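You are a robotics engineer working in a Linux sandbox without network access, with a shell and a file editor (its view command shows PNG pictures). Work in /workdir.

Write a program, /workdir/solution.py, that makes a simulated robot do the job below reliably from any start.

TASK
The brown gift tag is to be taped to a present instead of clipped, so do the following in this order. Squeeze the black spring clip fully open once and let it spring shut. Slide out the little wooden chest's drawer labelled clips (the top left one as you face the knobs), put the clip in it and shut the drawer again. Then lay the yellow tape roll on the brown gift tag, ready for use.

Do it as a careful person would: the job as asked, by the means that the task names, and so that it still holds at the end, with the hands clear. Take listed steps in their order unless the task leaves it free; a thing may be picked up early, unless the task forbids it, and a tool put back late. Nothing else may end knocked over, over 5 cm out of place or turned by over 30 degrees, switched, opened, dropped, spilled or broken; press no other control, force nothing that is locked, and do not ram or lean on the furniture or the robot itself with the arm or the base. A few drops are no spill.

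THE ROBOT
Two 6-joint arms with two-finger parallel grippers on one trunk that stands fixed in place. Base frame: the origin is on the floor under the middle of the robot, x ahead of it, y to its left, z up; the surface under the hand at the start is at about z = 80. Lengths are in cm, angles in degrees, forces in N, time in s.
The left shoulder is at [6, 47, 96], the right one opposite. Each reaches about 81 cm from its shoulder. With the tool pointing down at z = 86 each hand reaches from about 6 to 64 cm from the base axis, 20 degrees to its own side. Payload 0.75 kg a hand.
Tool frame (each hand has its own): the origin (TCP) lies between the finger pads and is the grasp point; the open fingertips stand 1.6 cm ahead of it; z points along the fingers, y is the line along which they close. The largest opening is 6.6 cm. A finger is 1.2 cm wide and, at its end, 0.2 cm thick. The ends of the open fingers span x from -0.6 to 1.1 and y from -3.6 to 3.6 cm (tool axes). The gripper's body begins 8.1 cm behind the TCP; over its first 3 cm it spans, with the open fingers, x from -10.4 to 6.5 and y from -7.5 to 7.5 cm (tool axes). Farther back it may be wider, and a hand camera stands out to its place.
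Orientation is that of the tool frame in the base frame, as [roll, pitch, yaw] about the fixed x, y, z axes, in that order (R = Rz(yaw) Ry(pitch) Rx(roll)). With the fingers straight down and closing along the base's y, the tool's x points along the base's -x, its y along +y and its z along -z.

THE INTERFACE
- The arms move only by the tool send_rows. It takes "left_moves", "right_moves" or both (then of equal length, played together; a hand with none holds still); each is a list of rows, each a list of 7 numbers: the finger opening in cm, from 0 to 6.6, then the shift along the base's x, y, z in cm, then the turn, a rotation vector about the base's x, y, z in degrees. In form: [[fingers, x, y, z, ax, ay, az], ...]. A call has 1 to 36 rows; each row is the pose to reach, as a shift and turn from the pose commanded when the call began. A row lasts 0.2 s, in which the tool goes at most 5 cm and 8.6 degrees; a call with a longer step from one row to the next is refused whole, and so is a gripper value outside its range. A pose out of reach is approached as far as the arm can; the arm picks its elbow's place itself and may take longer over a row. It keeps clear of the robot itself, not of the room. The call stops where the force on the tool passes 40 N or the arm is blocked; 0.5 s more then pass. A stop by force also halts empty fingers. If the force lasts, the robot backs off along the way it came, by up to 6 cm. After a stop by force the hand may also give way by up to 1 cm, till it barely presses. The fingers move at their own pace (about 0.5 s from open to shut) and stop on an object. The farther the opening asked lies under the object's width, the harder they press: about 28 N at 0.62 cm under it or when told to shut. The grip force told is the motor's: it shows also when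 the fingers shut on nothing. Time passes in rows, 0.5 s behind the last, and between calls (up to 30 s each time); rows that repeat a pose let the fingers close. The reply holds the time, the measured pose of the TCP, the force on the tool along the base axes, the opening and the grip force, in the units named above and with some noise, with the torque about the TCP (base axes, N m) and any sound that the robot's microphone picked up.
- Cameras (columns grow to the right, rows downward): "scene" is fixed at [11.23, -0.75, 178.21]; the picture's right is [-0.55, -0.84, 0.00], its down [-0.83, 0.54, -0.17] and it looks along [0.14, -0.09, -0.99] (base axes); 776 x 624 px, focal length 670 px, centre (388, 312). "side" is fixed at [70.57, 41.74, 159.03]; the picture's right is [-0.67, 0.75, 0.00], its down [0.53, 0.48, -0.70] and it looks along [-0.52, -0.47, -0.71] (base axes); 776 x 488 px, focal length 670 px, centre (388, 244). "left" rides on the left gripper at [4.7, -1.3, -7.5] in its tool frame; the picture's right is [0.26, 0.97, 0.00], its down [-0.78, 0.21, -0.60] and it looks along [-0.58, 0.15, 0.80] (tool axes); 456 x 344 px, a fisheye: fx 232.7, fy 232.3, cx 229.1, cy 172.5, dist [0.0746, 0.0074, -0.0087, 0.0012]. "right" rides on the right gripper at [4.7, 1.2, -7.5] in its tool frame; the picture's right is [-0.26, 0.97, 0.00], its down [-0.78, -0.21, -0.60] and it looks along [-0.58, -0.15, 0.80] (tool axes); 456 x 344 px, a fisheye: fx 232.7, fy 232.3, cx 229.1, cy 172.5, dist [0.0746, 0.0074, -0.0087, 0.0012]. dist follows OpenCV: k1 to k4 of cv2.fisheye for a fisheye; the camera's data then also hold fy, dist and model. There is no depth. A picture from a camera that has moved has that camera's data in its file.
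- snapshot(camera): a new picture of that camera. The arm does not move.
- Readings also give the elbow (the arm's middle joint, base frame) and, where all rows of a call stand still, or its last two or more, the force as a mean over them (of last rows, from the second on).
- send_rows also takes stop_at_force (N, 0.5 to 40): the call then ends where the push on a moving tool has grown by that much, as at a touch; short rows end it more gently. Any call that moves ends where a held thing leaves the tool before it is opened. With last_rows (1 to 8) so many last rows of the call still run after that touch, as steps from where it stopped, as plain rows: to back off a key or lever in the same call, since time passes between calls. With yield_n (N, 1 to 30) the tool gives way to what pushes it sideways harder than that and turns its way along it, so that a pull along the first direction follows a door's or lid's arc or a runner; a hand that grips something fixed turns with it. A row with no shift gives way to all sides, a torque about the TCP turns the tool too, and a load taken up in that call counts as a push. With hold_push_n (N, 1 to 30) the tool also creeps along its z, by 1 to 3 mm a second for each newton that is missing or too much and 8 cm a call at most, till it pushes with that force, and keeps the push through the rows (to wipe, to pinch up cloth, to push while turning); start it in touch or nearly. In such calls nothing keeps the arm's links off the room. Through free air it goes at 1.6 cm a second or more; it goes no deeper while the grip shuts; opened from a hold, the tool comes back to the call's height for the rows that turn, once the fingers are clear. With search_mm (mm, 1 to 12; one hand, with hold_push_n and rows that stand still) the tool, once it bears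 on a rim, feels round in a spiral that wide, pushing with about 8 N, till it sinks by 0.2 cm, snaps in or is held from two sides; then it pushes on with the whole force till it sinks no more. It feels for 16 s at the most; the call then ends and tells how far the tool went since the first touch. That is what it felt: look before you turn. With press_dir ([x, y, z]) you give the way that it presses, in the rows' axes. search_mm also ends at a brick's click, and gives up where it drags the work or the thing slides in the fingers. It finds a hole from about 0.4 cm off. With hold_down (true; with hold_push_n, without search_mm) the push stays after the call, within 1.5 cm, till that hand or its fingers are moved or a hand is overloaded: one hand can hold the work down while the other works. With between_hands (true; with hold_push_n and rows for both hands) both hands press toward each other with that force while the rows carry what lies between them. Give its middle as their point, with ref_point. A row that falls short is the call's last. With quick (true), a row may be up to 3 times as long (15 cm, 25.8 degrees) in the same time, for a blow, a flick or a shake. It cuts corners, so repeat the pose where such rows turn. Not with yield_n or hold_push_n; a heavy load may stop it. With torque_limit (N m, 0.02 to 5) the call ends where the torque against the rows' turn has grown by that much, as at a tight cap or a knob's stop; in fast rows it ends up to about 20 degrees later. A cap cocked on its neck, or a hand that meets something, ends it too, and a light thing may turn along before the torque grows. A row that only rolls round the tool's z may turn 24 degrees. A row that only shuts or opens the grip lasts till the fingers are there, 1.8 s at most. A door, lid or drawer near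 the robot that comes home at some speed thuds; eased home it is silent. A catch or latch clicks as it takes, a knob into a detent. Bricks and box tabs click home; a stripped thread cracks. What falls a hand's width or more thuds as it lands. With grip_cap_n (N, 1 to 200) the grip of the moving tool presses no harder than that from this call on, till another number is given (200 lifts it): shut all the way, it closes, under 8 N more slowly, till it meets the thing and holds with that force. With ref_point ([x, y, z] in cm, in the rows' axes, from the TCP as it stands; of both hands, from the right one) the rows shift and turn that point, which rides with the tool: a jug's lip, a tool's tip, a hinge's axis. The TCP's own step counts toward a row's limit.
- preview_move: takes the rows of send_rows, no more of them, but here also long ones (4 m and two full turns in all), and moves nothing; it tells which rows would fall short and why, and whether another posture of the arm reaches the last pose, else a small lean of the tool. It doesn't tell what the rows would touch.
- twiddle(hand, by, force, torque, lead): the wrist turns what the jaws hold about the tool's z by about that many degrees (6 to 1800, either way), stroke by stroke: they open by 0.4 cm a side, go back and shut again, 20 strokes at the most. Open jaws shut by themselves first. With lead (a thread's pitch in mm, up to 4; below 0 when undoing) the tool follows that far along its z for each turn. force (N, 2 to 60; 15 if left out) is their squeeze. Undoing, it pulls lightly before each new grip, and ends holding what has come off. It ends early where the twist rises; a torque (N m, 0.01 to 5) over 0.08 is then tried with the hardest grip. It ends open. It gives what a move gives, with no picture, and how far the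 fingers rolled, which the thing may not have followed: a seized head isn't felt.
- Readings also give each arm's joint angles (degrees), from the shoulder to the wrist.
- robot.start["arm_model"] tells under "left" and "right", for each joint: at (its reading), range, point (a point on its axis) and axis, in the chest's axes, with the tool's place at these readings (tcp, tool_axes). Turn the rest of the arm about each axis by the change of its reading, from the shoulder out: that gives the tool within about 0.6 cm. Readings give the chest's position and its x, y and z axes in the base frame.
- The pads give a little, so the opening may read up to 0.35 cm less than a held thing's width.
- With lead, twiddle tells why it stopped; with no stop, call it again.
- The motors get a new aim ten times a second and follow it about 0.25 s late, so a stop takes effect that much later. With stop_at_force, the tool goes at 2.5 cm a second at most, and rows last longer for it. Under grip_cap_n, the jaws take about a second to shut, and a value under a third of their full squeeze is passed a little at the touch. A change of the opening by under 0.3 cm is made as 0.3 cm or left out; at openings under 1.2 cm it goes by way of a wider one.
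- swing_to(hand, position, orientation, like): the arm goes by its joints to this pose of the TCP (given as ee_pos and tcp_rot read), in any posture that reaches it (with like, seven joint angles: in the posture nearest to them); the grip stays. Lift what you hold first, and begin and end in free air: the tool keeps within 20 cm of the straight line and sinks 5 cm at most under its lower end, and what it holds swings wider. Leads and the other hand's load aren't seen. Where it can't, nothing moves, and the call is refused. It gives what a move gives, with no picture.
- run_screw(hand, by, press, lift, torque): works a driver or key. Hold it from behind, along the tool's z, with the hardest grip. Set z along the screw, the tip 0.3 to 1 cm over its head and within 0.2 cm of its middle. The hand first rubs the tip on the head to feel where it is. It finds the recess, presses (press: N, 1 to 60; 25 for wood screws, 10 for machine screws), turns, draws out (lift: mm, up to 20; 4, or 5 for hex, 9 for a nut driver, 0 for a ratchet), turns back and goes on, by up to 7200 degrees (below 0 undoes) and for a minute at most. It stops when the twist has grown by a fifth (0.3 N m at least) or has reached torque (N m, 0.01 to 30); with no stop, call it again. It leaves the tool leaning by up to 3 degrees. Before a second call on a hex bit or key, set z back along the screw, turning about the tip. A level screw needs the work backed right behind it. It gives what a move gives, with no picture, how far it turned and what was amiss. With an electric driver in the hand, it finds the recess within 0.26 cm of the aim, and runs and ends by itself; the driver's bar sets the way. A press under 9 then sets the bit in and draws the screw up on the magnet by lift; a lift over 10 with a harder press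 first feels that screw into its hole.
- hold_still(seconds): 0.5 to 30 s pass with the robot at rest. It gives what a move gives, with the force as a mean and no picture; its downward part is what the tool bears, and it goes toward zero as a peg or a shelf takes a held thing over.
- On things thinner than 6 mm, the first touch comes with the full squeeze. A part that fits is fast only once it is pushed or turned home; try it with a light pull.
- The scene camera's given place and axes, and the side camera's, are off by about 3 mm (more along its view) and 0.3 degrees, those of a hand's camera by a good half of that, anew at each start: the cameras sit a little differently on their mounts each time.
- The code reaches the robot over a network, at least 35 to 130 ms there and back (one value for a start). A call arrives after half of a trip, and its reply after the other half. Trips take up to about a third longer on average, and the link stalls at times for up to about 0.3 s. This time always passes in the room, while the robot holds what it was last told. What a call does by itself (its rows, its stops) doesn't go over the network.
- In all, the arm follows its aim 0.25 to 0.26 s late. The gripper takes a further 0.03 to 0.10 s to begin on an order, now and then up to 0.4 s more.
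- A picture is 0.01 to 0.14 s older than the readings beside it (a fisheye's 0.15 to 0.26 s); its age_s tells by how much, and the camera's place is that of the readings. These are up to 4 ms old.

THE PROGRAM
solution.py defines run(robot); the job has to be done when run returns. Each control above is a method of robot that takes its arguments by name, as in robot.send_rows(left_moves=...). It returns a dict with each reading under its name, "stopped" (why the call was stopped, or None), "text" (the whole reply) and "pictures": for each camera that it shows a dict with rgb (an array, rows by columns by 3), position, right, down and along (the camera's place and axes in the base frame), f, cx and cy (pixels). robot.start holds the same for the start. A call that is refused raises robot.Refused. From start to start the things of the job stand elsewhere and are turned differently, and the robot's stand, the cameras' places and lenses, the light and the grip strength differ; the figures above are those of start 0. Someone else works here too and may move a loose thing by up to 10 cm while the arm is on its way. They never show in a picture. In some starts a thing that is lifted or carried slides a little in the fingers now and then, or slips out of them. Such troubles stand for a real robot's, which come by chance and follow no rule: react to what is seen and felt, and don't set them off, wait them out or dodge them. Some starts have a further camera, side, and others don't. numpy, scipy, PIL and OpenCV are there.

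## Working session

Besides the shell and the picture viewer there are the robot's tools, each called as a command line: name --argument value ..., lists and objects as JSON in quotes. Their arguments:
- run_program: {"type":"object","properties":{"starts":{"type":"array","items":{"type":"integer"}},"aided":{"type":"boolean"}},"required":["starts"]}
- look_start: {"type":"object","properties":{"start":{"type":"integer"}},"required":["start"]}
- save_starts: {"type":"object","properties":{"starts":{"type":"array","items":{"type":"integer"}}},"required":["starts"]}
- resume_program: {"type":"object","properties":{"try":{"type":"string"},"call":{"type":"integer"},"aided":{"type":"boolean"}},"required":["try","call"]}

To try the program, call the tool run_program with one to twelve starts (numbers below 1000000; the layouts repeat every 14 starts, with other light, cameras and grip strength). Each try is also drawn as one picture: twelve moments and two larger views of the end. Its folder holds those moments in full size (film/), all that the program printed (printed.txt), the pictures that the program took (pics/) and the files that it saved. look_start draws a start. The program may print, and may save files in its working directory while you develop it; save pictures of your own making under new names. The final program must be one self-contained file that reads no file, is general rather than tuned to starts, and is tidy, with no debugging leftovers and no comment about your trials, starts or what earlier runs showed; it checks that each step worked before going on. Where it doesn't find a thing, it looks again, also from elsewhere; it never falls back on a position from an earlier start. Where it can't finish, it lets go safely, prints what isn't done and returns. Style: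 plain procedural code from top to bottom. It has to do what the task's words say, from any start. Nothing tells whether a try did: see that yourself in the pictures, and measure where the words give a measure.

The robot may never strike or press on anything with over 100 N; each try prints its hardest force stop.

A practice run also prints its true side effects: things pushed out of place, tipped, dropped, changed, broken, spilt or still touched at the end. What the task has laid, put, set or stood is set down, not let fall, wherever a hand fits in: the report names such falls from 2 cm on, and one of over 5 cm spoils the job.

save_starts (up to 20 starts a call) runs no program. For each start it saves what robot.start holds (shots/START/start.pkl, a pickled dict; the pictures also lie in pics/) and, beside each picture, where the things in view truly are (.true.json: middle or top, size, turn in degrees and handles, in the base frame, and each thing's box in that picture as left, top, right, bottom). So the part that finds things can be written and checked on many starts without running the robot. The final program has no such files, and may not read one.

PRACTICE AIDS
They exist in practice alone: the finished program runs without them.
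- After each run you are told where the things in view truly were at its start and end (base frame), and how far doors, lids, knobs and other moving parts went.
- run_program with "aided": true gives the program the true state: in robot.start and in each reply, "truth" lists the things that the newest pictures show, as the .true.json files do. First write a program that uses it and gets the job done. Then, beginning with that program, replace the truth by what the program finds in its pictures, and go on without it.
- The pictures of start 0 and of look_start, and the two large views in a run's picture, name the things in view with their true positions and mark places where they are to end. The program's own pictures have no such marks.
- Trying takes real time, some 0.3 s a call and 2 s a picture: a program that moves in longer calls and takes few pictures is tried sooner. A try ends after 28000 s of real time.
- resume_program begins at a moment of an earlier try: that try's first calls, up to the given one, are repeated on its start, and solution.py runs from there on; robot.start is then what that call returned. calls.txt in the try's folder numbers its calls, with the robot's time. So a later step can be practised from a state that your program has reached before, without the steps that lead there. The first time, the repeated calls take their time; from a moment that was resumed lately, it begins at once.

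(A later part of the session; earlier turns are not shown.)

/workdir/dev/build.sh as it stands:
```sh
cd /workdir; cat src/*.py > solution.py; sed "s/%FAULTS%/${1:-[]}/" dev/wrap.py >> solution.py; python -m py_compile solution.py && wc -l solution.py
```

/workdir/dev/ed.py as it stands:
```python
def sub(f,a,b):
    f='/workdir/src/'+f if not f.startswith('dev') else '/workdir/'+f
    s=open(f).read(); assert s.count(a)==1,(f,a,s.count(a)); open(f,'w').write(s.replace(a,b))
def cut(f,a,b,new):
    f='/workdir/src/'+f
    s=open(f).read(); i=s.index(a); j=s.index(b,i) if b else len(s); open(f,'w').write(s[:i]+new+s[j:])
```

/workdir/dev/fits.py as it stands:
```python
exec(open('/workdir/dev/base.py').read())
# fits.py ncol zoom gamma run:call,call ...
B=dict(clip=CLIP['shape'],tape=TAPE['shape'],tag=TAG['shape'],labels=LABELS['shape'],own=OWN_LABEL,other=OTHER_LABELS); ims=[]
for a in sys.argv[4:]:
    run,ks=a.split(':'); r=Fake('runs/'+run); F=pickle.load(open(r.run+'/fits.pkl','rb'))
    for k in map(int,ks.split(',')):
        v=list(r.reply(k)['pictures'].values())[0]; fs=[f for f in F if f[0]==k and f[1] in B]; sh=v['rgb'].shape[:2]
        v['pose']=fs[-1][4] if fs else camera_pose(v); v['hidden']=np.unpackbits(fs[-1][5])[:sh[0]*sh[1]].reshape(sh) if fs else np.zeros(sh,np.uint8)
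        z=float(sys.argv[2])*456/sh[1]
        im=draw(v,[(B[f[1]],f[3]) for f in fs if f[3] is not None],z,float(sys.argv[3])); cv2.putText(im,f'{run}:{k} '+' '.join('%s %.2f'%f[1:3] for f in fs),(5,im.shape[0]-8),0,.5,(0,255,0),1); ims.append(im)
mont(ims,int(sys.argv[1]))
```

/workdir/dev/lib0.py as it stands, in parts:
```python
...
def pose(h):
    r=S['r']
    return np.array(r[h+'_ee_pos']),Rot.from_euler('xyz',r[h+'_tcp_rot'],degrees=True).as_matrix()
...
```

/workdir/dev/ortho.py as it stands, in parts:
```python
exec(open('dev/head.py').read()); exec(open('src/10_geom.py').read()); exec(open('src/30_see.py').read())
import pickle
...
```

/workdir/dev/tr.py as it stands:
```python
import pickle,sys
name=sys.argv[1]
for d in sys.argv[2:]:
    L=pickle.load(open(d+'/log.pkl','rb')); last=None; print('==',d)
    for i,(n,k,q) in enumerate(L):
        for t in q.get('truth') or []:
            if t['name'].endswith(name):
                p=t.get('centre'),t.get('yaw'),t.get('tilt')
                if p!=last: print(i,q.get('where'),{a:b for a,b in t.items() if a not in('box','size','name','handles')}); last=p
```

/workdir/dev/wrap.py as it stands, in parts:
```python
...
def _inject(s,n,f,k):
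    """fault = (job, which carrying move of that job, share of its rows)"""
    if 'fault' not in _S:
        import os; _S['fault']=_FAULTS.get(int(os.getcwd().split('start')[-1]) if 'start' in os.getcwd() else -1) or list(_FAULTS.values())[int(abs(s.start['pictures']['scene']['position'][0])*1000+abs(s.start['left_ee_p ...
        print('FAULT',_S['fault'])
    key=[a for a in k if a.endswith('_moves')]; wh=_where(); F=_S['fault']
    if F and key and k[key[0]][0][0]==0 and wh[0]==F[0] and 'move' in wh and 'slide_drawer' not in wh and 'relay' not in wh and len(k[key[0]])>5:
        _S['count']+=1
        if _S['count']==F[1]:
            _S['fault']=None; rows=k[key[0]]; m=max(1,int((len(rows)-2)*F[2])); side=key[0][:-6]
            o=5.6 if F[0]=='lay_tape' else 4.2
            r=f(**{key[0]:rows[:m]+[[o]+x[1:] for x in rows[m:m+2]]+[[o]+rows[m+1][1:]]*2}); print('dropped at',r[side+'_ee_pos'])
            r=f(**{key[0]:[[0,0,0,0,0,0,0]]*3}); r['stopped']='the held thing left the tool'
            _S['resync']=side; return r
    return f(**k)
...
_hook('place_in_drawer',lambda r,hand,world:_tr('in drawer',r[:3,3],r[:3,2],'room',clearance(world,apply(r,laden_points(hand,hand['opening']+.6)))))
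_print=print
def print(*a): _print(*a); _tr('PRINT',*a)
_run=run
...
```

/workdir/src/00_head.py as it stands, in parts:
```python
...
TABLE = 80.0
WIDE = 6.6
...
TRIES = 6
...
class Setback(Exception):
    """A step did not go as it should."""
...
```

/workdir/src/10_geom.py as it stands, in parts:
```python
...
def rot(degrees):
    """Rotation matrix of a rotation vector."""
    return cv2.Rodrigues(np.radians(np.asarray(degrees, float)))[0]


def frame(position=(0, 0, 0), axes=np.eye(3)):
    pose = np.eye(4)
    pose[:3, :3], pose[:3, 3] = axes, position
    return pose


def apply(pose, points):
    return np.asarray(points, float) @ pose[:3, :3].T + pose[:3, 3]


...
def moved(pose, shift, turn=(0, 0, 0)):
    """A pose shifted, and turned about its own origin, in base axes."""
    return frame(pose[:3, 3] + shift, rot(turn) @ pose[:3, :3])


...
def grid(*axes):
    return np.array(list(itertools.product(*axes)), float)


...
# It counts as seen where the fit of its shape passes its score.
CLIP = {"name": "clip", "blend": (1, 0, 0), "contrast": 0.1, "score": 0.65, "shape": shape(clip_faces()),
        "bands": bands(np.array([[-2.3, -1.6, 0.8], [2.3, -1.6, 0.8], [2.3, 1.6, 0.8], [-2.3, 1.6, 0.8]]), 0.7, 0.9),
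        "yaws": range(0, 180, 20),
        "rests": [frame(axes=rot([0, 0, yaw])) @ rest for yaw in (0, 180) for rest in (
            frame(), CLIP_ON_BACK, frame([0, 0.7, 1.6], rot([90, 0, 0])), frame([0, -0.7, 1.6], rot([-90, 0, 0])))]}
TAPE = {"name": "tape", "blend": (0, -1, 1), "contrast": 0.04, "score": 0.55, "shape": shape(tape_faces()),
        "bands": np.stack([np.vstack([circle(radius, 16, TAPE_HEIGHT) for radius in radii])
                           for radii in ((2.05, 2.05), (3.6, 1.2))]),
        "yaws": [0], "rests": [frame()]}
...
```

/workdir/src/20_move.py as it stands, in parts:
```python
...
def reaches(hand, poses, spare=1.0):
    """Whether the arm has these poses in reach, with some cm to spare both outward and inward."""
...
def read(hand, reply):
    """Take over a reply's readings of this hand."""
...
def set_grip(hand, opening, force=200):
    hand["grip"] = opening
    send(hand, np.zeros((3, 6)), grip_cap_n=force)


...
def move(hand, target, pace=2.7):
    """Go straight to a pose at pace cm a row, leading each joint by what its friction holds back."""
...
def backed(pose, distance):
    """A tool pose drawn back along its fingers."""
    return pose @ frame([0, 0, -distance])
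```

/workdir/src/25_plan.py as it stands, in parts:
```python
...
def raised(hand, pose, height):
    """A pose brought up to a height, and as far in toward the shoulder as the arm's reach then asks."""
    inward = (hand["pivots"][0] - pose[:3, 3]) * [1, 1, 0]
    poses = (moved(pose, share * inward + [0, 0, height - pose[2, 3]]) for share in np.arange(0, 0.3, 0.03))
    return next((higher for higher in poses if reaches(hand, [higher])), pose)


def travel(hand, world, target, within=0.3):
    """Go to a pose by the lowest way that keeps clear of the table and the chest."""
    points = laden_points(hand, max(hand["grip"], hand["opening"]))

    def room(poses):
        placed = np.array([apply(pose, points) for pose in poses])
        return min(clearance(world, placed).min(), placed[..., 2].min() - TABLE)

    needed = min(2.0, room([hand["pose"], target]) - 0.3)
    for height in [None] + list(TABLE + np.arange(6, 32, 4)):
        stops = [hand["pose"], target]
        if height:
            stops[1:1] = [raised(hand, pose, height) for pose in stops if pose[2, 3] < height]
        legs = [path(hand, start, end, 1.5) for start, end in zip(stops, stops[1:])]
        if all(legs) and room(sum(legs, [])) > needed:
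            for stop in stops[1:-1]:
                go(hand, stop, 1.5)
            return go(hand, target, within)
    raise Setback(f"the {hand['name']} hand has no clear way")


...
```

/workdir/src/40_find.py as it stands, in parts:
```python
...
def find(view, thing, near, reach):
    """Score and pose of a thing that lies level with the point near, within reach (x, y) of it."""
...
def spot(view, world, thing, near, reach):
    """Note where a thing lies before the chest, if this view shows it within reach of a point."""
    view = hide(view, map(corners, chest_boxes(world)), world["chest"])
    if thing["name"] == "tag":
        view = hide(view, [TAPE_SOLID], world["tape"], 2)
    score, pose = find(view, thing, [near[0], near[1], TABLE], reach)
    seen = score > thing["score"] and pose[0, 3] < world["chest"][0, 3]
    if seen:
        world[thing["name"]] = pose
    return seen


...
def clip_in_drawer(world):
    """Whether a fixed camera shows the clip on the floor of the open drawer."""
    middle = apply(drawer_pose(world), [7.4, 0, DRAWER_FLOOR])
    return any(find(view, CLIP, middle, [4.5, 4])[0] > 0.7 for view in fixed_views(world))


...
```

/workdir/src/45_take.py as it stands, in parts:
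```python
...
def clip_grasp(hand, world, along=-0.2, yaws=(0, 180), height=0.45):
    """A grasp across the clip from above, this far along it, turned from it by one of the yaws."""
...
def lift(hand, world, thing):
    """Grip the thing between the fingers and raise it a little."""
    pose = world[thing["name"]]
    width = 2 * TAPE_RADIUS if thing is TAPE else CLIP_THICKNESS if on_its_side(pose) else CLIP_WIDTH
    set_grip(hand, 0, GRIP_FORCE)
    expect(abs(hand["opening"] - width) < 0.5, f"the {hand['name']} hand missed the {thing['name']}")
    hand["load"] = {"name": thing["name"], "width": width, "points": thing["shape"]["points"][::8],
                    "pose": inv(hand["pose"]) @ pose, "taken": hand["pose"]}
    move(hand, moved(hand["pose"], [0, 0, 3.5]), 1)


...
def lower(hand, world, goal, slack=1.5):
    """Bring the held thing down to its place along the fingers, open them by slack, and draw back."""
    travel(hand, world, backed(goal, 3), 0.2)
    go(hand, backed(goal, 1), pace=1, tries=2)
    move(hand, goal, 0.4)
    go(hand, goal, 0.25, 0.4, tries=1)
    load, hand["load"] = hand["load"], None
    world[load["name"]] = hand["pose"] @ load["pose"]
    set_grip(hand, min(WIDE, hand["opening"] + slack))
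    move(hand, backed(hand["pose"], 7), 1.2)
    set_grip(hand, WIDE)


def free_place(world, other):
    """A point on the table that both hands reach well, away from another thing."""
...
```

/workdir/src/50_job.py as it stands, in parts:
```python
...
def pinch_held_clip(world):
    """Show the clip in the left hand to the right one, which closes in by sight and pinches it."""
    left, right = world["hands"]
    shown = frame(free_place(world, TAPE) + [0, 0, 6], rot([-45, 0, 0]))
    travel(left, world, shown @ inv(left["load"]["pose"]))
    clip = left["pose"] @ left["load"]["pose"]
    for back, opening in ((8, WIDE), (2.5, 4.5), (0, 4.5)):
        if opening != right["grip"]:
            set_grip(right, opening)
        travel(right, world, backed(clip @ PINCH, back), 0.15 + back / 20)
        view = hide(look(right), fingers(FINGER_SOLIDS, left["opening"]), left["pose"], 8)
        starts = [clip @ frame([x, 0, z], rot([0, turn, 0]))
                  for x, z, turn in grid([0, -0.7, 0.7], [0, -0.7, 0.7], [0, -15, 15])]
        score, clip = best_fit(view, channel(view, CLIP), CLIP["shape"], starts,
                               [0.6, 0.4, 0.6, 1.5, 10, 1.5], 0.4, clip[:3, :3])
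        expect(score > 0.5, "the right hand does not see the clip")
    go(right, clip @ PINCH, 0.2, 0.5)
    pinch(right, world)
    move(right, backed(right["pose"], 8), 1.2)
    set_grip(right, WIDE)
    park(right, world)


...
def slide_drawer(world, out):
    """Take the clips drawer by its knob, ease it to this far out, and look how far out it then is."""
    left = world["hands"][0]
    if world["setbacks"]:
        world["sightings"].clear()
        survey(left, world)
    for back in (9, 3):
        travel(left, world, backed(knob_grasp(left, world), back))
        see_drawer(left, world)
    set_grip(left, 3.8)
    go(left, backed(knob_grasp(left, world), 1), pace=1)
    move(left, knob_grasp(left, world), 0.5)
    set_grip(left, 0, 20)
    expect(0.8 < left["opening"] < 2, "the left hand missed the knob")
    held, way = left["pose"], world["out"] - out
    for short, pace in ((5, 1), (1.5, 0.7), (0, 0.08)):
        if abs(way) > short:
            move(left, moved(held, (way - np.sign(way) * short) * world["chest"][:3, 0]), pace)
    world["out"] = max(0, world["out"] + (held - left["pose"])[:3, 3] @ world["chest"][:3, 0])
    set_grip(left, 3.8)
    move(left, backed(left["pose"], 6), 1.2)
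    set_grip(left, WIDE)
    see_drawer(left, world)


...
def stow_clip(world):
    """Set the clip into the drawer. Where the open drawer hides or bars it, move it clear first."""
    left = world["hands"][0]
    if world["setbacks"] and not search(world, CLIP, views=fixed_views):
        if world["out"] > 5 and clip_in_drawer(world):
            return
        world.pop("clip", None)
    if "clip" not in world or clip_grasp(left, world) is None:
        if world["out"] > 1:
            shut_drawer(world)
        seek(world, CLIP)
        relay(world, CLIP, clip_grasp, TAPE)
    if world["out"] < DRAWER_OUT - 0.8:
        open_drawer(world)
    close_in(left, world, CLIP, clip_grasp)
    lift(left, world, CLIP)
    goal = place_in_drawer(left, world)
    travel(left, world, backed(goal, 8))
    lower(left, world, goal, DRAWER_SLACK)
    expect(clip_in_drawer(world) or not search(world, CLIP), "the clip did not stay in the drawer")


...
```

```bash
cd /workdir; python dev/fits.py 3 1 1 013_start57:94,96,99,101 013_start54:88,89; grep -n "^ *9[0-9] \|^10[0-6] " runs/013_start57/trace.txt | cut -c1-150 | sed 's/  */ /g'
```

```text
97: 90 go travel left to [31.24 12.74 91.33] calls 1 miss [-0.04 -0.15 0.3 0.91 -0.76 0.06]
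98: 91 fit stow_clip clip 0.96 [32.26 14. 80.09 -0.26 -0.06 49.85]
99: 93 go travel left to [31.88 13.57 85.23] calls 2 miss [ 0.01 0.11 -0.13 0.13 0.03 0.02]
100: 94 fit stow_clip clip 0.52 [ 19.19 16.57 80.77 0.93 0.52 -91.05]
101: 94 PRINT While putting the clip into the drawer: the clip is not where it was.
102: 95 go travel left to [ 28. 42. 108.] calls 1 miss [ 0.38 -0.64 0.68 -2.62 -0.33 -0.68]
103: 95 go travel right to [ 28. -42. 108.] calls 0 miss [-0.15 -0.08 1.06 0.48 -1.19 -0.05]
104: 96 fit stow_clip clip 0.87 [ 26.24 8.28 81.4 72.16 -151.09 7.5 ]
105: 98 go travel left to [25.37 7.22 91.2 ] calls 2 miss [-0. 0. 0.02 0.06 -0.36 0.19]
106: 99 fit stow_clip clip 0.89 [26.72 7.89 80.13 -0.37 0.23 49.69]
107:100 go travel left to [25.67 6.65 91.21] calls 1 miss [-0. 0.05 0.03 0.27 0.27 -0.15]
108:101 fit stow_clip clip 0.84 [26.74 7.91 80.14 -0.63 -0.16 49.44]
109:102 go travel left to [26.36 7.47 85.31] calls 1 miss [-0.07 -0.05 0.18 -0.29 -0.13 -0.03]
110:103 fit stow_clip clip 0.92 [26.72 7.92 80.09 -0.73 -0.07 49.64]
111:104 go close_in left to [26.56 7.75 83.29] calls 1 miss [ 0.09 0.09 0.02 -0.16 -0.27 0.36]
112:105 move close_in left to [26.67 7.88 82.31] miss [ 0.01 0.02 0.01 -0.08 -0.06 0.09] F [2.2, -4.6, 5.1]
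113:106 grip lift left 0 14 -> 3.15 13.1 [('spring clip jaw', -0.0), ('clips drawer', 10.31)]
```

View /workdir/dev/v.png

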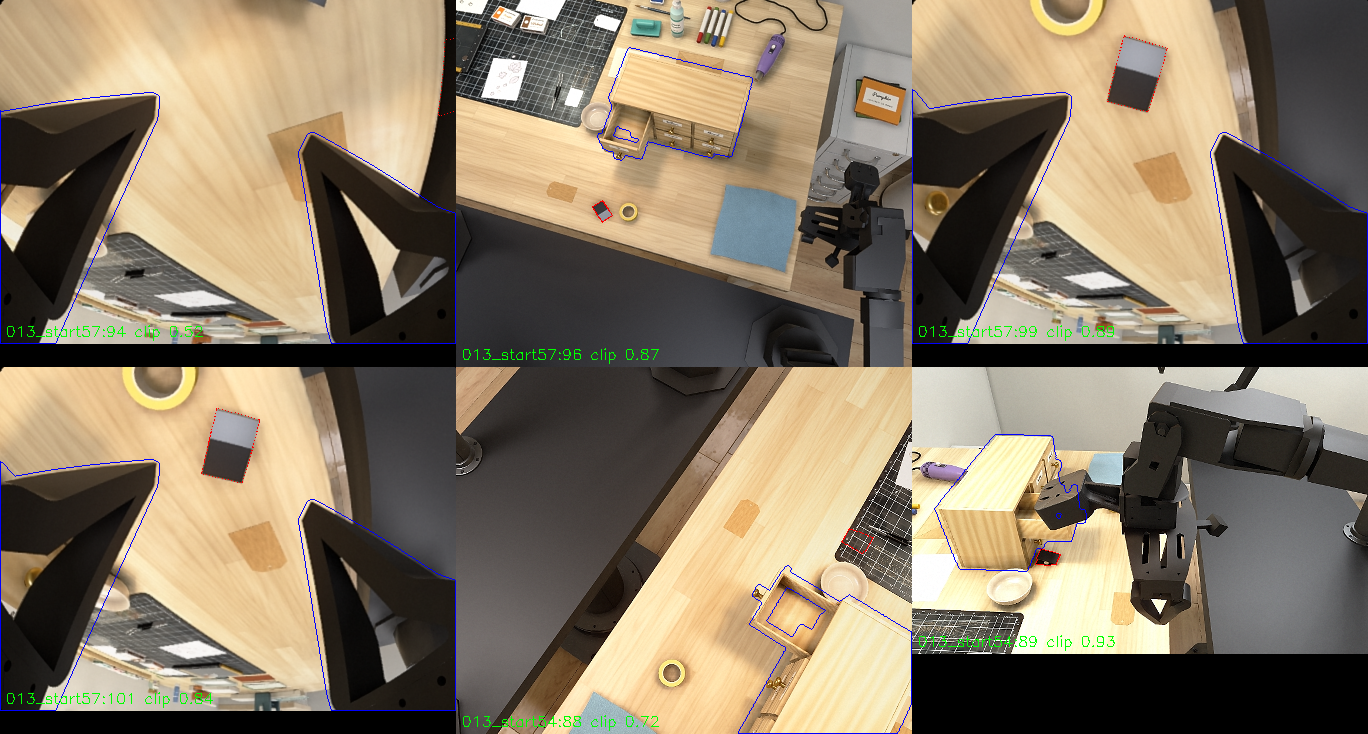

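```bash
cd /workdir; python - <<'E'
exec(open('dev/ed.py').read())
sub('10_geom.py','"contrast": 0.1, "score": 0.65','"contrast": 0.1, "score": 0.75')
sub('40_find.py','''    seen = score > thing["score"] and pose[0, 3] < world["chest"][0, 3]
''','''    seen = score > thing["score"] and apply(inv(world["chest"]) @ pose, thing["shape"]["points"])[:, 0].max() < 2
''')
sub('40_find.py','''    return any(find(view, CLIP, middle, [4.5, 4])[0] > 0.7 for view''','''    return any(find(view, CLIP, middle, [4.5, 4])[0] > 0.7 for view''')
sub('50_job.py','''    if world["setbacks"]:
        world["sightings"].clear()''','''    if world["setbacks"] and world["out"] < 1:
        world["sightings"].clear()''')
E
sh dev/build.sh "{54:('stow_clip',3,.75),58:('stow_clip',3,.65),59:('stow_clip',3,.7),60:('stow_clip',3,.99),61:('stow_clip',3,.6),62:('stow_clip',3,.72)}"
```

```text
1140 solution.py
```

run_program --starts '[54,58,59,60,61,62]' --aided true

```text
start 54: the program ran to its end; ended at 312 s after 171 calls; force stops 0; side effects: none; picture: runs/014_start54/film.png
truly, at the start (base frame, cm): spring clip jaw middle [34.1, 21.0, 81.2], turned to -0.0 degrees (shut 0.0, open 28.0); clips drawer middle [61.6, 5.8, 90.9], slid to 0.0 (shut 0.0, open 10.5); spring clip middle [34.1, 21.0, 80.6], turned -90.0 degrees; yellow paper tape roll middle [38.9, -12.7, 80.7], turned 113.0 degrees; kraft gift tag middle [34.0, 21.0, 80.0], turned -90.0 degrees; buttons drawer middle [61.6, -5.0, 90.9], slid to 0.0 (shut 0.0, open 10.5); thread drawer middle [61.6, -15.8, 90.9], slid to 0.0 (shut 0.0, open 10.5); wiping cloth middle [39.3, -32.7, 80.3], its own corners [[28.6, -23.0, 80.4], [29.4, -42.7, 80.3], [49.3, -42.0, 80.3], [48.5, -22.3, 80.4]],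 100% lying open; scrap dish middle [57.5, 18.5, 81.5], turned -90.0 degrees
truly, at the end (base frame, cm): spring clip jaw middle [61.6, 4.6, 90.2], turned to -0.0 degrees (shut 0.0, open 28.0); clips drawer middle [61.5, 5.7, 90.9], slid to -0.0 (shut 0.0, open 10.5); spring clip middle [61.6, 4.6, 89.6], turned -106.0 degrees; yellow paper tape roll middle [33.9, 20.9, 80.8], turned 136.0 degrees; kraft gift tag middle [34.0, 20.8, 80.0], turned -90.0 degrees; wiping cloth middle [39.3, -32.7, 80.3], its own corners [[28.6, -23.0, 80.4], [29.4, -42.7, 80.3], [49.3, -42.0, 80.3], [48.5, -22.3, 80.4]], 100% lying open; big acorn mask middle [57.2, 52.5, 80.2], turned -80.0 degrees; bent tweezers middle [62.7, 33.3, 81.0], turned 7.0 degrees; tweezers leg middle [62.3, 33.9, 80.7], turned to -0.0 degrees (shut 0.0, open 4.0)
truly, parts that move: spring clip jaw turns from 0 (shut) to 28 (open) degrees: -0 at the start, -0 to 28 on the way, -0 at the end; clips drawer slides from 0 (shut) to 105 (open) mm: 0 at the start, 0 to 100.9 on the way, -0 at the end; buttons drawer slides from 0 (shut) to 105 (open) mm: 0 at the start, 0 to 0 on the way, 0 at the end; thread drawer slides from 0 (shut) to 105 (open) mm: 0 at the start, 0 to 0 on the way, 0 at the end; tweezers leg turns from 0 (shut) to 4 (open) degrees: -0 at the start, -0 to -0 on the way, -0 at the end; magnets drawer slides from 0 (shut) to 105 (open) mm: 0 at the start, 0 to 0 on the way, 0 at the end; blocks drawer slides from 0 (shut) to 105 (open) mm: 0 at the start, 0 to 0 on the way, 0 at the end; masks drawer slides from 0 (shut) to 105 (open) mm: 0 at the start, 0 to 0 on the way, 0 at the end
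FAULT ('stow_clip', 3, 0.75)
dropped at [47.64, 6.8, 101.41]
While putting the clip into the drawer: the clip slipped out of the left hand.
The job is done.
cpu 23 s, 171 calls

start 58: the program ran to its end; ended at 418 s after 232 calls; force stops 0; side effects: none; picture: runs/014_start58/film.png
truly, at the start (base frame, cm): spring clip jaw middle [34.1, 21.0, 81.2], turned to -0.0 degrees (shut 0.0, open 28.0); clips drawer middle [61.6, 5.8, 90.9], slid to 0.0 (shut 0.0, open 10.5); spring clip middle [34.1, 21.0, 80.6], turned -90.0 degrees; yellow paper tape roll middle [30.8, -15.2, 80.7], turned 39.0 degrees; kraft gift tag middle [34.0, 21.0, 80.0], turned -90.0 degrees; buttons drawer middle [61.6, -5.0, 90.9], slid to 0.0 (shut 0.0, open 10.5); thread drawer middle [61.6, -15.8, 90.9], slid to 0.0 (shut 0.0, open 10.5); scrap dish middle [57.5, 18.5, 81.5], turned -90.0 degrees; wiping cloth middle [39.3, -32.7, 80.3], its own corners [[28.6, -23.0, 80.4], [29.4, -42.7, 80.3], [49.3, -42.0, 80.3], [48.5, -22.3, 80.4]], 100% lying open
truly, at the end (base frame, cm): spring clip jaw middle [62.2, 5.5, 90.2], turned to -0.0 degrees (shut 0.0, open 28.0); clips drawer middle [61.6, 5.8, 90.9], slid to 0.0 (shut 0.0, open 10.5); spring clip middle [62.2, 5.5, 89.6], turned -87.0 degrees; yellow paper tape roll middle [33.9, 21.1, 80.8], turned 59.0 degrees; kraft gift tag middle [34.0, 21.0, 80.0], turned -90.0 degrees; wiping cloth middle [39.3, -32.7, 80.3], its own corners [[28.6, -23.0, 80.4], [29.4, -42.7, 80.3], [49.3, -42.0, 80.3], [48.5, -22.3, 80.4]], 100% lying open; bent tweezers middle [62.7, 33.3, 81.0], turned 7.0 degrees
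truly, parts that move: spring clip jaw turns from 0 (shut) to 28 (open) degrees: -0 at the start, -0 to 28 on the way, -0 at the end; clips drawer slides from 0 (shut) to 105 (open) mm: 0 at the start, 0 to 104.6 on the way, 0 at the end; buttons drawer slides from 0 (shut) to 105 (open) mm: 0 at the start, 0 to 0 on the way, 0 at the end; thread drawer slides from 0 (shut) to 105 (open) mm: 0 at the start, 0 to 0 on the way, 0 at the end; tweezers leg turns from 0 (shut) to 4 (open) degrees: -0 at the start, -0 to -0 on the way, -0 at the end; magnets drawer slides from 0 (shut) to 105 (open) mm: 0 at the start, 0 to 0 on the way, 0 at the end; blocks drawer slides from 0 (shut) to 105 (open) mm: 0 at the start, 0 to 0 on the way, 0 at the end; masks drawer slides from 0 (shut) to 105 (open) mm: 0 at the start, 0 to 0 on the way, 0 at the end
FAULT ('stow_clip', 3, 0.65)
dropped at [47.0, 8.37, 101.12]
While putting the clip into the drawer: the clip slipped out of the left hand.
The job is done.
cpu 26 s, 232 calls

start 59: the program ran to its end; ended at 303 s after 175 calls; force stops 0; side effects: none; picture: runs/014_start59/film.png
truly, at the start (base frame, cm): spring clip jaw middle [29.1, 21.0, 81.2], turned to -0.0 degrees (shut 0.0, open 28.0); clips drawer middle [56.6, 5.8, 90.9], slid to 0.0 (shut 0.0, open 10.5); spring clip middle [29.1, 21.0, 80.6], turned -90.0 degrees; yellow paper tape roll middle [43.8, -16.1, 80.7], turned 48.0 degrees; kraft gift tag middle [29.0, 21.0, 80.0], turned -90.0 degrees; buttons drawer middle [56.6, -5.0, 90.9], slid to 0.0 (shut 0.0, open 10.5); thread drawer middle [56.6, -15.8, 90.9], slid to 0.0 (shut 0.0, open 10.5); scrap dish middle [52.5, 18.5, 81.5], turned -90.0 degrees; little drawer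 chest middle [59.0, -5.0, 88.2], turned -90.0 degrees; wiping cloth middle [34.3, -32.7, 80.3], its own corners [[23.6, -23.0, 80.4], [24.4, -42.7, 80.3], [44.3, -42.0, 80.3], [43.5, -22.3, 80.4]], 100% lying open; magnets drawer middle [56.6, -5.0, 83.0], slid to 0.0 (shut 0.0, open 10.5); masks drawer middle [56.6, -15.8, 83.0], slid to 0.0 (shut 0.0, open 10.5); blocks drawer middle [56.6, 5.8, 83.0], slid to 0.0 (shut 0.0, open 10.5)
truly, at the end (base frame, cm): spring clip jaw middle [56.5, 5.2, 90.2], turned to -0.0 degrees (shut 0.0, open 28.0); clips drawer middle [56.5, 5.8, 90.9], slid to -0.0 (shut 0.0, open 10.5); spring clip middle [56.5, 5.2, 89.6], turned 76.0 degrees; yellow paper tape roll middle [28.8, 21.2, 80.8], turned 50.0 degrees; kraft gift tag middle [29.1, 21.0, 80.0], turned -90.0 degrees; wiping cloth middle [34.3, -32.7, 80.3], its own corners [[23.6, -23.0, 80.4], [24.4, -42.7, 80.3], [44.3, -42.0, 80.3], [43.5, -22.3, 80.4]], 100% lying open; bent tweezers middle [57.7, 33.3, 81.0], turned 7.0 degrees; tweezers leg middle [57.3, 33.9, 80.7], turned to -0.0 degrees (shut 0.0, open 4.0); leaf card middle [58.0, 51.1, 80.2], turned -80.0 degrees; thread drawer middle [56.6, -15.8, 90.9], slid to 0.0 (shut 0.0, open 10.5); scrap dish middle [52.5, 18.5, 81.5], turned -90.0 degrees
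truly, parts that move: spring clip jaw turns from 0 (shut) to 28 (open) degrees: -0 at the start, -0 to 28 on the way, -0 at the end; clips drawer slides from 0 (shut) to 105 (open) mm: 0 at the start, 0 to 103 on the way, -0 at the end; buttons drawer slides from 0 (shut) to 105 (open) mm: 0 at the start, 0 to 0 on the way, 0 at the end; thread drawer slides from 0 (shut) to 105 (open) mm: 0 at the start, 0 to 0 on the way, 0 at the end; magnets drawer slides from 0 (shut) to 105 (open) mm: 0 at the start, 0 to 0 on the way, 0 at the end; masks drawer slides from 0 (shut) to 105 (open) mm: 0 at the start, 0 to 0 on the way, 0 at the end; blocks drawer slides from 0 (shut) to 105 (open) mm: 0 at the start, 0 to 0.2 on the way, 0.2 at the end; tweezers leg turns from 0 (shut) to 4 (open) degrees: -0 at the start, -0 to -0 on the way, -0 at the end
FAULT ('stow_clip', 3, 0.7)
dropped at [42.63, 8.45, 101.12]
While putting the clip into the drawer: the clip slipped out of the left hand.
The job is done.
cpu 22 s, 175 calls

start 60: the program ran to its end; ended at 168 s after 91 calls; force stops 0; side effects: none; picture: runs/014_start60/film.png
truly, at the start (base frame, cm): spring clip jaw middle [29.1, 21.0, 81.2], turned to -0.0 degrees (shut 0.0, open 28.0); clips drawer middle [56.6, 5.8, 90.9], slid to 0.0 (shut 0.0, open 10.5); spring clip middle [29.1, 21.0, 80.6], turned -90.0 degrees; yellow paper tape roll middle [35.0, -2.4, 80.7], turned 61.0 degrees; kraft gift tag middle [29.0, 21.0, 80.0], turned -90.0 degrees; wiping cloth middle [34.3, -32.7, 80.3], its own corners [[23.6, -23.0, 80.4], [24.4, -42.7, 80.3], [44.3, -42.0, 80.3], [43.5, -22.3, 80.4]], 100% lying open; scrap dish middle [52.5, 18.5, 81.5], turned -90.0 degrees; blocks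 drawer middle [56.6, 5.8, 83.0], slid to 0.0 (shut 0.0, open 10.5); buttons drawer middle [56.6, -5.0, 90.9], slid to 0.0 (shut 0.0, open 10.5)
truly, at the end (base frame, cm): spring clip jaw middle [52.0, 6.1, 90.2], turned to -0.0 degrees (shut 0.0, open 28.0); clips drawer middle [46.4, 5.8, 90.9], slid to 10.18 (shut 0.0, open 10.5); spring clip middle [52.0, 6.1, 89.6], turned -103.0 degrees; inside of the clips drawer top [48.4, 5.8, 89.1], turned -90.0 degrees; yellow paper tape roll middle [35.0, -2.4, 80.7], turned 61.0 degrees; kraft gift tag middle [29.0, 21.0, 80.0], turned -90.0 degrees; wiping cloth middle [34.3, -32.7, 80.3], its own corners [[23.6, -23.0, 80.4], [24.4, -42.7, 80.3], [44.3, -42.0, 80.3], [43.5, -22.3, 80.4]], 100% lying open; big acorn mask middle [52.2, 52.5, 80.2], turned -80.0 degrees; slim acorn mask middle [54.7, 51.8, 80.2], turned -80.0 degrees; round acorn mask middle [55.9, 50.1, 80.2], turned -80.0 degrees; bent tweezers middle [57.7, 33.3, 81.0], turned 7.0 degrees; tweezers leg middle [57.3, 33.9, 80.7], turned to -0.0 degrees (shut 0.0, open 4.0); beech leaf mask middle [58.4, 48.2, 80.2], turned -80.0 degrees; leaf card middle [58.0, 51.1, 80.2], turned -80.0 degrees; birch leaf mask middle [59.0, 52.2, 80.2], turned -80.0 degrees; thread drawer middle [56.6, -15.8, 90.9], slid to 0.0 (shut 0.0, open 10.5)
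truly, parts that move: spring clip jaw turns from 0 (shut) to 28 (open) degrees: -0 at the start, -0 to 28 on the way, -0 at the end; clips drawer slides from 0 (shut) to 105 (open) mm: 0 at the start, 0 to 102.3 on the way, 101.8 at the end; blocks drawer slides from 0 (shut) to 105 (open) mm: 0 at the start, 0 to 0 on the way, 0 at the end; buttons drawer slides from 0 (shut) to 105 (open) mm: 0 at the start, 0 to 0 on the way, 0 at the end; tweezers leg turns from 0 (shut) to 4 (open) degrees: -0 at the start, -0 to -0 on the way, -0 at the end; thread drawer slides from 0 (shut) to 105 (open) mm: 0 at the start, 0 to 0 on the way, 0 at the end; magnets drawer slides from 0 (shut) to 105 (open) mm: 0 at the start, 0 to 0 on the way, 0 at the end; masks drawer slides from 0 (shut) to 105 (open) mm: 0 at the start, 0 to 0 on the way, 0 at the end
FAULT ('stow_clip', 3, 0.99)
dropped at [44.48, 6.62, 100.84]
While putting the clip into the drawer: the clip slipped out of the left hand.
While putting the clip into the drawer: a place is out of the left hand's reach.
While putting the clip into the drawer: a place is out of the left hand's reach.
While putting the clip into the drawer: a place is out of the left hand's reach.
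While putting the clip into the drawer: a place is out of the left hand's reach.
While putting the clip into the drawer: a place is out of the left hand's reach.
Not done: putting the clip into the drawer, shutting the drawer, laying the tape on the tag.
cpu 10 s, 91 calls

start 61: the program ran to its end; ended at 301 s after 165 calls; force stops 0; side effects: none; picture: runs/014_start61/film.png
truly, at the start (base frame, cm): spring clip jaw middle [34.1, 21.0, 81.2], turned to -0.0 degrees (shut 0.0, open 28.0); clips drawer middle [61.6, 5.8, 90.9], slid to 0.0 (shut 0.0, open 10.5); spring clip middle [34.1, 21.0, 80.6], turned -90.0 degrees; yellow paper tape roll middle [37.3, -8.2, 80.7], turned -109.0 degrees; kraft gift tag middle [34.0, 21.0, 80.0], turned -90.0 degrees; wiping cloth middle [39.3, -32.7, 80.3], its own corners [[28.6, -23.0, 80.4], [29.4, -42.7, 80.3], [49.3, -42.0, 80.3], [48.5, -22.3, 80.4]], 100% lying open; scrap dish middle [57.5, 18.5, 81.5], turned -90.0 degrees
truly, at the end (base frame, cm): spring clip jaw middle [62.2, 4.9, 90.2], turned to -0.0 degrees (shut 0.0, open 28.0); clips drawer middle [61.5, 5.8, 90.9], slid to 0.04 (shut 0.0, open 10.5); spring clip middle [62.2, 4.9, 89.6], turned -104.0 degrees; yellow paper tape roll middle [34.0, 21.1, 80.8], turned -69.0 degrees; kraft gift tag middle [34.0, 21.0, 80.0], turned -90.0 degrees; wiping cloth middle [39.3, -32.7, 80.3], its own corners [[28.6, -23.0, 80.4], [29.4, -42.7, 80.3], [49.3, -42.0, 80.3], [48.5, -22.3, 80.4]], 100% lying open; big acorn mask middle [57.2, 52.5, 80.2], turned -80.0 degrees; slim acorn mask middle [59.7, 51.8, 80.2], turned -80.0 degrees; round acorn mask middle [60.9, 50.1, 80.2], turned -80.0 degrees; bent tweezers middle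 [62.7, 33.3, 81.0], turned 7.0 degrees; tweezers leg middle [62.3, 33.9, 80.7], turned to -0.0 degrees (shut 0.0, open 4.0)
truly, parts that move: spring clip jaw turns from 0 (shut) to 28 (open) degrees: -0 at the start, -0 to 28 on the way, -0 at the end; clips drawer slides from 0 (shut) to 105 (open) mm: 0 at the start, 0 to 105 on the way, 0.4 at the end; tweezers leg turns from 0 (shut) to 4 (open) degrees: -0 at the start, -0 to -0 on the way, -0 at the end; buttons drawer slides from 0 (shut) to 105 (open) mm: 0 at the start, 0 to 0 on the way, 0 at the end; thread drawer slides from 0 (shut) to 105 (open) mm: 0 at the start, 0 to 0 on the way, 0 at the end; magnets drawer slides from 0 (shut) to 105 (open) mm: 0 at the start, 0 to 0 on the way, 0 at the end; blocks drawer slides from 0 (shut) to 105 (open) mm: 0 at the start, 0 to 0 on the way, 0 at the end; masks drawer slides from 0 (shut) to 105 (open) mm: 0 at the start, 0 to 0 on the way, 0 at the end
FAULT ('stow_clip', 3, 0.6)
While putting the clip into the drawer: the clip slipped out of the left hand.
dropped at [33.67, 20.93, 99.71]
While putting the clip into the drawer: the clip slipped out of the left hand.
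The job is done.
cpu 22 s, 165 calls

start 62: the program ran to its end; ended at 334 s after 177 calls; force stops 0; side effects: none; picture: runs/014_start62/film.png
truly, at the start (base frame, cm): spring clip jaw middle [34.1, 16.0, 81.2], turned to -0.0 degrees (shut 0.0, open 28.0); clips drawer middle [61.6, 0.8, 90.9], slid to 0.0 (shut 0.0, open 10.5); spring clip middle [34.1, 16.0, 80.6], turned -90.0 degrees; yellow paper tape roll middle [29.1, -11.6, 80.7], turned -164.0 degrees; kraft gift tag middle [34.0, 16.0, 80.0], turned -90.0 degrees; buttons drawer middle [61.6, -10.0, 90.9], slid to 0.0 (shut 0.0, open 10.5); thread drawer middle [61.6, -20.8, 90.9], slid to 0.0 (shut 0.0, open 10.5); scrap dish middle [57.5, 13.5, 81.5], turned -90.0 degrees
truly, at the end (base frame, cm): spring clip jaw middle [42.2, 6.9, 80.1], turned to -0.0 degrees (shut 0.0, open 28.0); clips drawer middle [51.5, 0.8, 90.9], slid to 10.09 (shut 0.0, open 10.5); spring clip middle [42.1, 7.0, 80.7], turned 52.0 degrees; inside of the clips drawer top [53.5, 0.8, 89.1], turned -90.0 degrees; yellow paper tape roll middle [29.1, -11.6, 80.7], turned -164.0 degrees; kraft gift tag middle [34.0, 16.0, 80.0], turned -90.0 degrees; wiping cloth middle [39.3, -37.7, 80.3], its own corners [[28.6, -28.0, 80.4], [29.4, -47.7, 80.3], [49.3, -47.0, 80.3], [48.5, -27.3, 80.4]], 100% lying open; thread drawer middle [61.6, -20.8, 90.9], slid to 0.0 (shut 0.0, open 10.5); leaf card middle [63.0, 46.1, 80.2], turned -80.0 degrees
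truly, parts that move: spring clip jaw turns from 0 (shut) to 28 (open) degrees: -0 at the start, -0 to 28 on the way, -0 at the end; clips drawer slides from 0 (shut) to 105 (open) mm: 0 at the start, 0 to 101.1 on the way, 100.9 at the end; buttons drawer slides from 0 (shut) to 105 (open) mm: 0 at the start, 0 to 0 on the way, 0 at the end; thread drawer slides from 0 (shut) to 105 (open) mm: 0 at the start, 0 to 0 on the way, 0 at the end; blocks drawer slides from 0 (shut) to 105 (open) mm: 0 at the start, 0 to 0 on the way, 0 at the end; magnets drawer slides from 0 (shut) to 105 (open) mm: 0 at the start, 0 to 0 on the way, 0 at the end; masks drawer slides from 0 (shut) to 105 (open) mm: 0 at the start, 0 to 0 on the way, 0 at the end; tweezers leg turns from 0 (shut) to 4 (open) degrees: -0 at the start, -0 to -0 on the way, -0 at the end
FAULT ('stow_clip', 3, 0.72)
dropped at [47.01, 3.32, 98.85]
While putting the clip into the drawer: the clip slipped out of the left hand.
While putting the clip into the drawer: the left hand has no clear way.
While putting the clip into the drawer: the left hand has no clear way.
While putting the clip into the drawer: the left hand has no clear way.
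While putting the clip into the drawer: the left hand has no clear way.
While putting the clip into the drawer: the left hand has no clear way.
Not done: putting the clip into the drawer, shutting the drawer, laying the tape on the tag.
cpu 37 s, 177 calls
```

```bash
cd /workdir; awk '/dropped at/{f=1} f' runs/014_start62/trace.txt | cut -c1-150 | sed 's/  */ /g' | head -40; python dev/tr.py "spring clip" runs/014_start62 runs/014_start58 runs/014_start61| cut -c1-190 | sed "s/'foot_top_z'.*//; s/'send'//; s/['{}]//g" | grep -v squeeze_clip | awk '/==/{n=0} n++<14'; grep STOPPED runs/014_start61/trace.txt
```

```text
 80 PRINT dropped at [47.01, 3.32, 98.85]
 81 STOPPED ['stow_clip', 'travel', 'go', 'move', 'send'] the held thing left the tool
 81 PRINT While putting the clip into the drawer: the clip slipped out of the left hand.
 82 grip free_hands left 0.7 200 -> 0.6 0.1 [('spring clip jaw', -0.0), ('clips drawer', 10.09)]
 83 move free_hands left to [ 45.06 5.23 105.3 ] miss [ 0.28 0.04 -1.26 0.79 0.79 0.22] F [-0.2, 1.0, -9.6]
 84 grip free_hands left 6.6 200 -> 6.57 0.0 [('spring clip jaw', -0.0), ('clips drawer', 10.09)]
 85 go travel left to [ 28. 42. 108.] calls 1 miss [-0.13 -0.12 0.82 -0.99 -1.23 -0.09]
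 85 go travel right to [ 28. -42. 108.] calls 0 miss [ 0.38 -0.38 1.47 0.67 -1.66 -0.48]
 86 fit stow_clip clip 1.00 [ 41.79 7.65 81.22 166.33 -54.89 19.84]
 88 go travel left to [36.7 11.43 89.08] calls 2 miss [ 0.05 0.03 0.02 -0.34 -0.07 0.04]
 89 fit stow_clip clip 0.96 [ 41.92 7.61 81.27 164.1 -55.05 21.89]
 90 go travel left to [39.95 9.12 84.54] calls 1 miss [-0.16 -0. -0.29 0.05 -0.09 -0.26]
 91 fit stow_clip clip 0.90 [ 41.96 7.62 81.25 164.56 -55.02 22.11]
 92 go close_in left to [41.01 8.35 82.98] calls 1 miss [-0.07 -0.1 0.07 0.1 0.26 -0.17]
 93 move close_in left to [41.52 7.96 82.22] miss [ 0.22 -0.09 0.11 -0.27 -0.44 0.22] F [-4.7, 2.7, 5.9]
 94 grip lift left 0 14 -> 3.12 12.3 [('spring clip jaw', -0.0), ('clips drawer', 10.09)]
 95 move lift left to [41.64 7.9 85.66] miss [-0.18 0.13 -0.38 0.15 0.17 -0.3 ] F [0.6, 0.9, -9.3]
 95 in drawer [52.12 -0.09 92.84] [ 0.26 -0.33 -0.91] room 0.6004790100084813
 95 PRINT While putting the clip into the drawer: the left hand has no clear way.
 97 go travel left to [40.1 9.06 84.46] calls 2 miss [-0.08 -0.1 0.05 -0.23 -0.01 -0.46]
 98 go lower left to [41.13 8.29 82.93] calls 1 miss [-0.19 0.09 0.09 -0.24 -0.07 -0.03]
 99 move lower left to [41.64 7.9 82.16] miss [-0.1 -0.18 -0.02 0.07 0.24 -0.18] F [-8.5, 10.5, 5.8]
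 99 go lower left to [41.64 7.9 82.16] calls 0 miss [-0.1 -0.18 -0.02 0.07 0.24 -0.18]
100 grip lower left 4.62 200 -> 4.62 0.0 [('spring clip jaw', -0.0), ('clips drawer', 10.09)]
101 move lower left to [38.04 10.41 87.57] miss [ 0.15 0.12 -0.26 0.52 0.23 0.02] F [5.5, -5.5, -8.7]
102 grip lower left 6.6 200 -> 6.6 0.1 [('spring clip jaw', -0.0), ('clips drawer', 10.09)]
103 go travel left to [ 28. 42. 108.] calls 1 miss [ 0.17 0.41 0.8 0.92 -0.63 1.65]
103 go travel right to [ 28. -42. 108.] calls 0 miss [ 0.38 -0.38 1.47 0.67 -1.66 -0.48]
104 fit stow_clip clip 1.00 [ 41.76 7.48 81.2 166.49 -54.35 19.73]
106 go travel left to [36.65 11.23 89.06] calls 2 miss [ 0.05 0.04 0.02 -0.22 0.1 -0.45]
107 fit stow_clip clip 0.96 [ 41.88 7.47 81.27 164.17 -54.89 21.94]
108 go travel left to [39.9 8.97 84.54] calls 1 miss [-0.19 0.22 -0.22 0.48 0. 0.34]
109 fit stow_clip clip 0.89 [ 41.9 7.46 81.26 164.62 -54.85 22.17]
111 go close_in left to [40.95 8.18 82.99] calls 2 miss [ 0. 0.05 -0.19 0.22 0.42 -0.01]
112 move close_in left to [41.46 7.79 82.22] miss [-0.15 -0.03 -0.03 0.22 -0. -0.41] F [-7.0, 10.7, 6.5]
113 grip lift left 0 14 -> 3.12 12.6 [('spring clip jaw', -0.0), ('clips drawer', 10.09)]
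114 move lift left to [41.4 7.72 85.72] miss [-0.14 0.17 -0.34 0.45 0.48 -0.26] F [1.0, 1.4, -9.9]
114 in drawer [52.01 0.2 92.75] [ 0.34 -0.24 -0.91] room 0.5837302640573395
114 PRINT While putting the clip into the drawer: the left hand has no clear way.
115 go travel left to [39.86 8.88 84.52] calls 1 miss [ 0.19 -0.06 0.14 0.02 -0.31 0.57]
== runs/014_start62
0 None centre: [34.1, 16.0, 80.6], yaw: -90.0, tilt: 0, 
78 [stow_clip, lift, set_grip, ] centre: [34.0, 16.2, 80.6], yaw: -91.0, tilt: 0, 
79 [stow_clip, lift, move, ] centre: [33.8, 16.3, 83.6], yaw: -91.0, tilt: 1, 
80 [stow_clip, travel, go, move, ] centre: [33.8, 16.2, 96.4], yaw: -91.0, tilt: 1, 
81 [stow_clip, travel, go, move, ] centre: [42.1, 7.4, 80.7], yaw: 53.0, tilt: 165, 
94 [stow_clip, lift, set_grip, ] centre: [42.1, 7.4, 80.8], yaw: 53.0, tilt: 165, 
95 [stow_clip, lift, move, ] centre: [41.9, 7.5, 83.9], yaw: 53.0, tilt: 165, 
96 [free_hands, lower, travel, go, move, ] centre: [41.0, 8.6, 83.4], yaw: 54.0, tilt: 165, 
97 [free_hands, lower, travel, go, move, ] centre: [40.5, 8.4, 83.1], yaw: 53.0, tilt: 165, 
98 [free_hands, lower, go, move, ] centre: [41.4, 7.9, 81.6], yaw: 53.0, tilt: 165, 
99 [free_hands, lower, move, ] centre: [42.0, 7.2, 80.7], yaw: 53.0, tilt: 165, 
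113 [stow_clip, lift, set_grip, ] centre: [42.0, 7.1, 80.7], yaw: 53.0, tilt: 165, 
114 [stow_clip, lift, move, ] centre: [41.8, 7.3, 83.9], yaw: 52.0, tilt: 165, 
== runs/014_start58
0 None centre: [34.1, 21.0, 80.6], yaw: -90.0, tilt: 0, 
81 [stow_clip, lift, set_grip, ] centre: [34.1, 21.4, 80.6], yaw: -91.0, tilt: 0, 
82 [stow_clip, lift, move, ] centre: [34.0, 21.3, 84.0], yaw: -91.0, tilt: 0, 
83 [stow_clip, travel, go, move, ] centre: [34.2, 21.0, 100.8], yaw: -91.0, tilt: 0, 
84 [stow_clip, travel, go, move, ] centre: [44.6, 11.4, 80.6], yaw: -90.0, tilt: 0, 
115 [stow_clip, relay, lift, set_grip, ] centre: [44.7, 11.4, 80.6], yaw: -90.0, tilt: 0, 
116 [stow_clip, relay, lift, move, ] centre: [44.6, 11.3, 83.7], yaw: -89.0, tilt: 1, 
117 [stow_clip, relay, lower, travel, go, move, ] centre: [35.2, 6.0, 84.0], yaw: -90.0, tilt: 0, 
118 [stow_clip, relay, lower, travel, go, move, ] centre: [35.0, 6.2, 83.7], yaw: -89.0, tilt: 1, 
119 [stow_clip, relay, lower, go, move, ] centre: [35.4, 6.2, 82.0], yaw: -90.0, tilt: 1, 
120 [stow_clip, relay, lower, move, ] centre: [35.5, 6.3, 80.6], yaw: -90.0, tilt: 0, 
121 [stow_clip, relay, lower, set_grip, ] centre: [35.5, 6.2, 80.6], yaw: -90.0, tilt: 0, 
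156 [stow_clip, lift, set_grip, ] centre: [35.5, 6.1, 80.6], yaw: -90.0, tilt: 0, 
== runs/014_start61
0 None centre: [34.1, 21.0, 80.6], yaw: -90.0, tilt: 0, 
80 [stow_clip, lift, set_grip, ] centre: [34.2, 20.9, 80.6], yaw: -90.0, tilt: 0, 
81 [stow_clip, lift, move, ] centre: [34.1, 21.0, 80.6], yaw: -90.0, tilt: 0, 
94 [stow_clip, lift, set_grip, ] centre: [34.2, 21.1, 80.6], yaw: -90.0, tilt: 0, 
95 [stow_clip, lift, move, ] centre: [34.1, 21.1, 84.0], yaw: -90.0, tilt: 0, 
96 [stow_clip, travel, go, move, ] centre: [34.0, 20.7, 80.6], yaw: -90.0, tilt: 0, 
110 [stow_clip, lift, set_grip, ] centre: [34.0, 20.7, 80.6], yaw: -91.0, tilt: 0, 
111 [stow_clip, lift, move, ] centre: [34.0, 20.6, 83.9], yaw: -90.0, tilt: 0, 
112 [stow_clip, travel, go, move, ] centre: [34.2, 20.1, 100.7], yaw: -90.0, tilt: 0, 
113 [stow_clip, travel, go, move, ] centre: [48.6, 6.6, 99.9], yaw: -105.0, tilt: 7, 
114 [stow_clip, travel, go, move, ] centre: [49.4, 6.0, 97.7], yaw: -105.0, tilt: 7, 
115 [stow_clip, lower, travel, go, move, ] centre: [48.5, 7.1, 99.9], yaw: -105.0, tilt: 5, 
116 [stow_clip, lower, travel, go, move, ] centre: [50.7, 5.2, 93.0], yaw: -105.0, tilt: 5, 
 81 STOPPED ['stow_clip', 'lift', 'move', 'send'] stopped in row 6 (left hand): the held thing left the tool; the commanded pose is now the measured one
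 96 STOPPED ['stow_clip', 'travel', 'go', 'move', 'send'] the held thing left the tool
```

```bash
cd /workdir; python - <<'E'
exec(open('dev/ed.py').read())
cut('25_plan.py','''    for height in [None] + list''','''        legs = ''','''    for back, height in grid((0, 7), TABLE + np.r_[0, 6:32:4]):
        stops = [hand["pose"], backed(hand["pose"], back)] if back else [hand["pose"]]
        stops += [raised(hand, pose, height) for pose in (stops[-1], target) if pose[2, 3] < height] + [target]
''')
sub('20_move.py','''    return pose @ frame([0, 0, -distance])
''','''    return pose @ frame([0, 0, -distance])


def withdraw(hand):
    """Draw the fingers straight back, as far as the arm's reach allows, and then open them wide."""
    for back in range(7, 0, -1):
        if reaches(hand, [backed(hand["pose"], back)], 0):
            move(hand, backed(hand["pose"], back), 1.2)
            break
    set_grip(hand, WIDE)
''')
sub('45_take.py','''    move(hand, backed(hand["pose"], 7), 1.2)
    set_grip(hand, WIDE)


def free_place''','''    withdraw(hand)


def free_place''')
sub('45_take.py','''            move(hand, backed(hand["pose"], 7), 1.2)
            set_grip(hand, WIDE)
''','''            withdraw(hand)
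''')
sub('45_take.py','''    move(hand, moved(hand["pose"], [0, 0, 3.5]), 1)''','''    move(hand, backed(hand["pose"], 4), 1)''')
sub('50_job.py','''    move(right, backed(right["pose"], 8), 1.2)
    set_grip(right, WIDE)
''','''    withdraw(right)
''')
sub('50_job.py','''    move(left, backed(left["pose"], 6), 1.2)
    set_grip(left, WIDE)
''','''    withdraw(left)
''')
sub('50_job.py','''    if "clip" not in world or clip_grasp(left, world) is None:''','''    if "clip" not in world or clip_grasp(left, world) is None or world["setbacks"] == TRIES // 2:''')
sub('dev/wrap.py','''    key=[a for a in k if''','''    if _S['fault'] and _S['fault'][0]=='roll': return f(**k)
    key=[a for a in k if''')
sub('dev/wrap.py','''_print=print
''','''_phc=pinch_held_clip
def pinch_held_clip(world):
    F=_S.get('fault')
    if F and F[0]=='roll':
        _S['fault']=None; left=world['hands'][0]
        travel(left,world,frame(free_place(world,TAPE)+[0,4,F[2]],rot([-F[1],0,0]))@inv(left['load']['pose']))
        left['load']=None; set_grip(left,WIDE); raise Setback('INJECTED drop')
    _phc(world)
_print=print
''')
E
sh dev/build.sh "{60:('stow_clip',3,.99),62:('stow_clip',3,.72),63:('roll',60,7),64:('roll',66,8),65:('roll',45,6),66:('roll',55,9),67:('roll',50,6)}"
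```

```text
1153 solution.py
```

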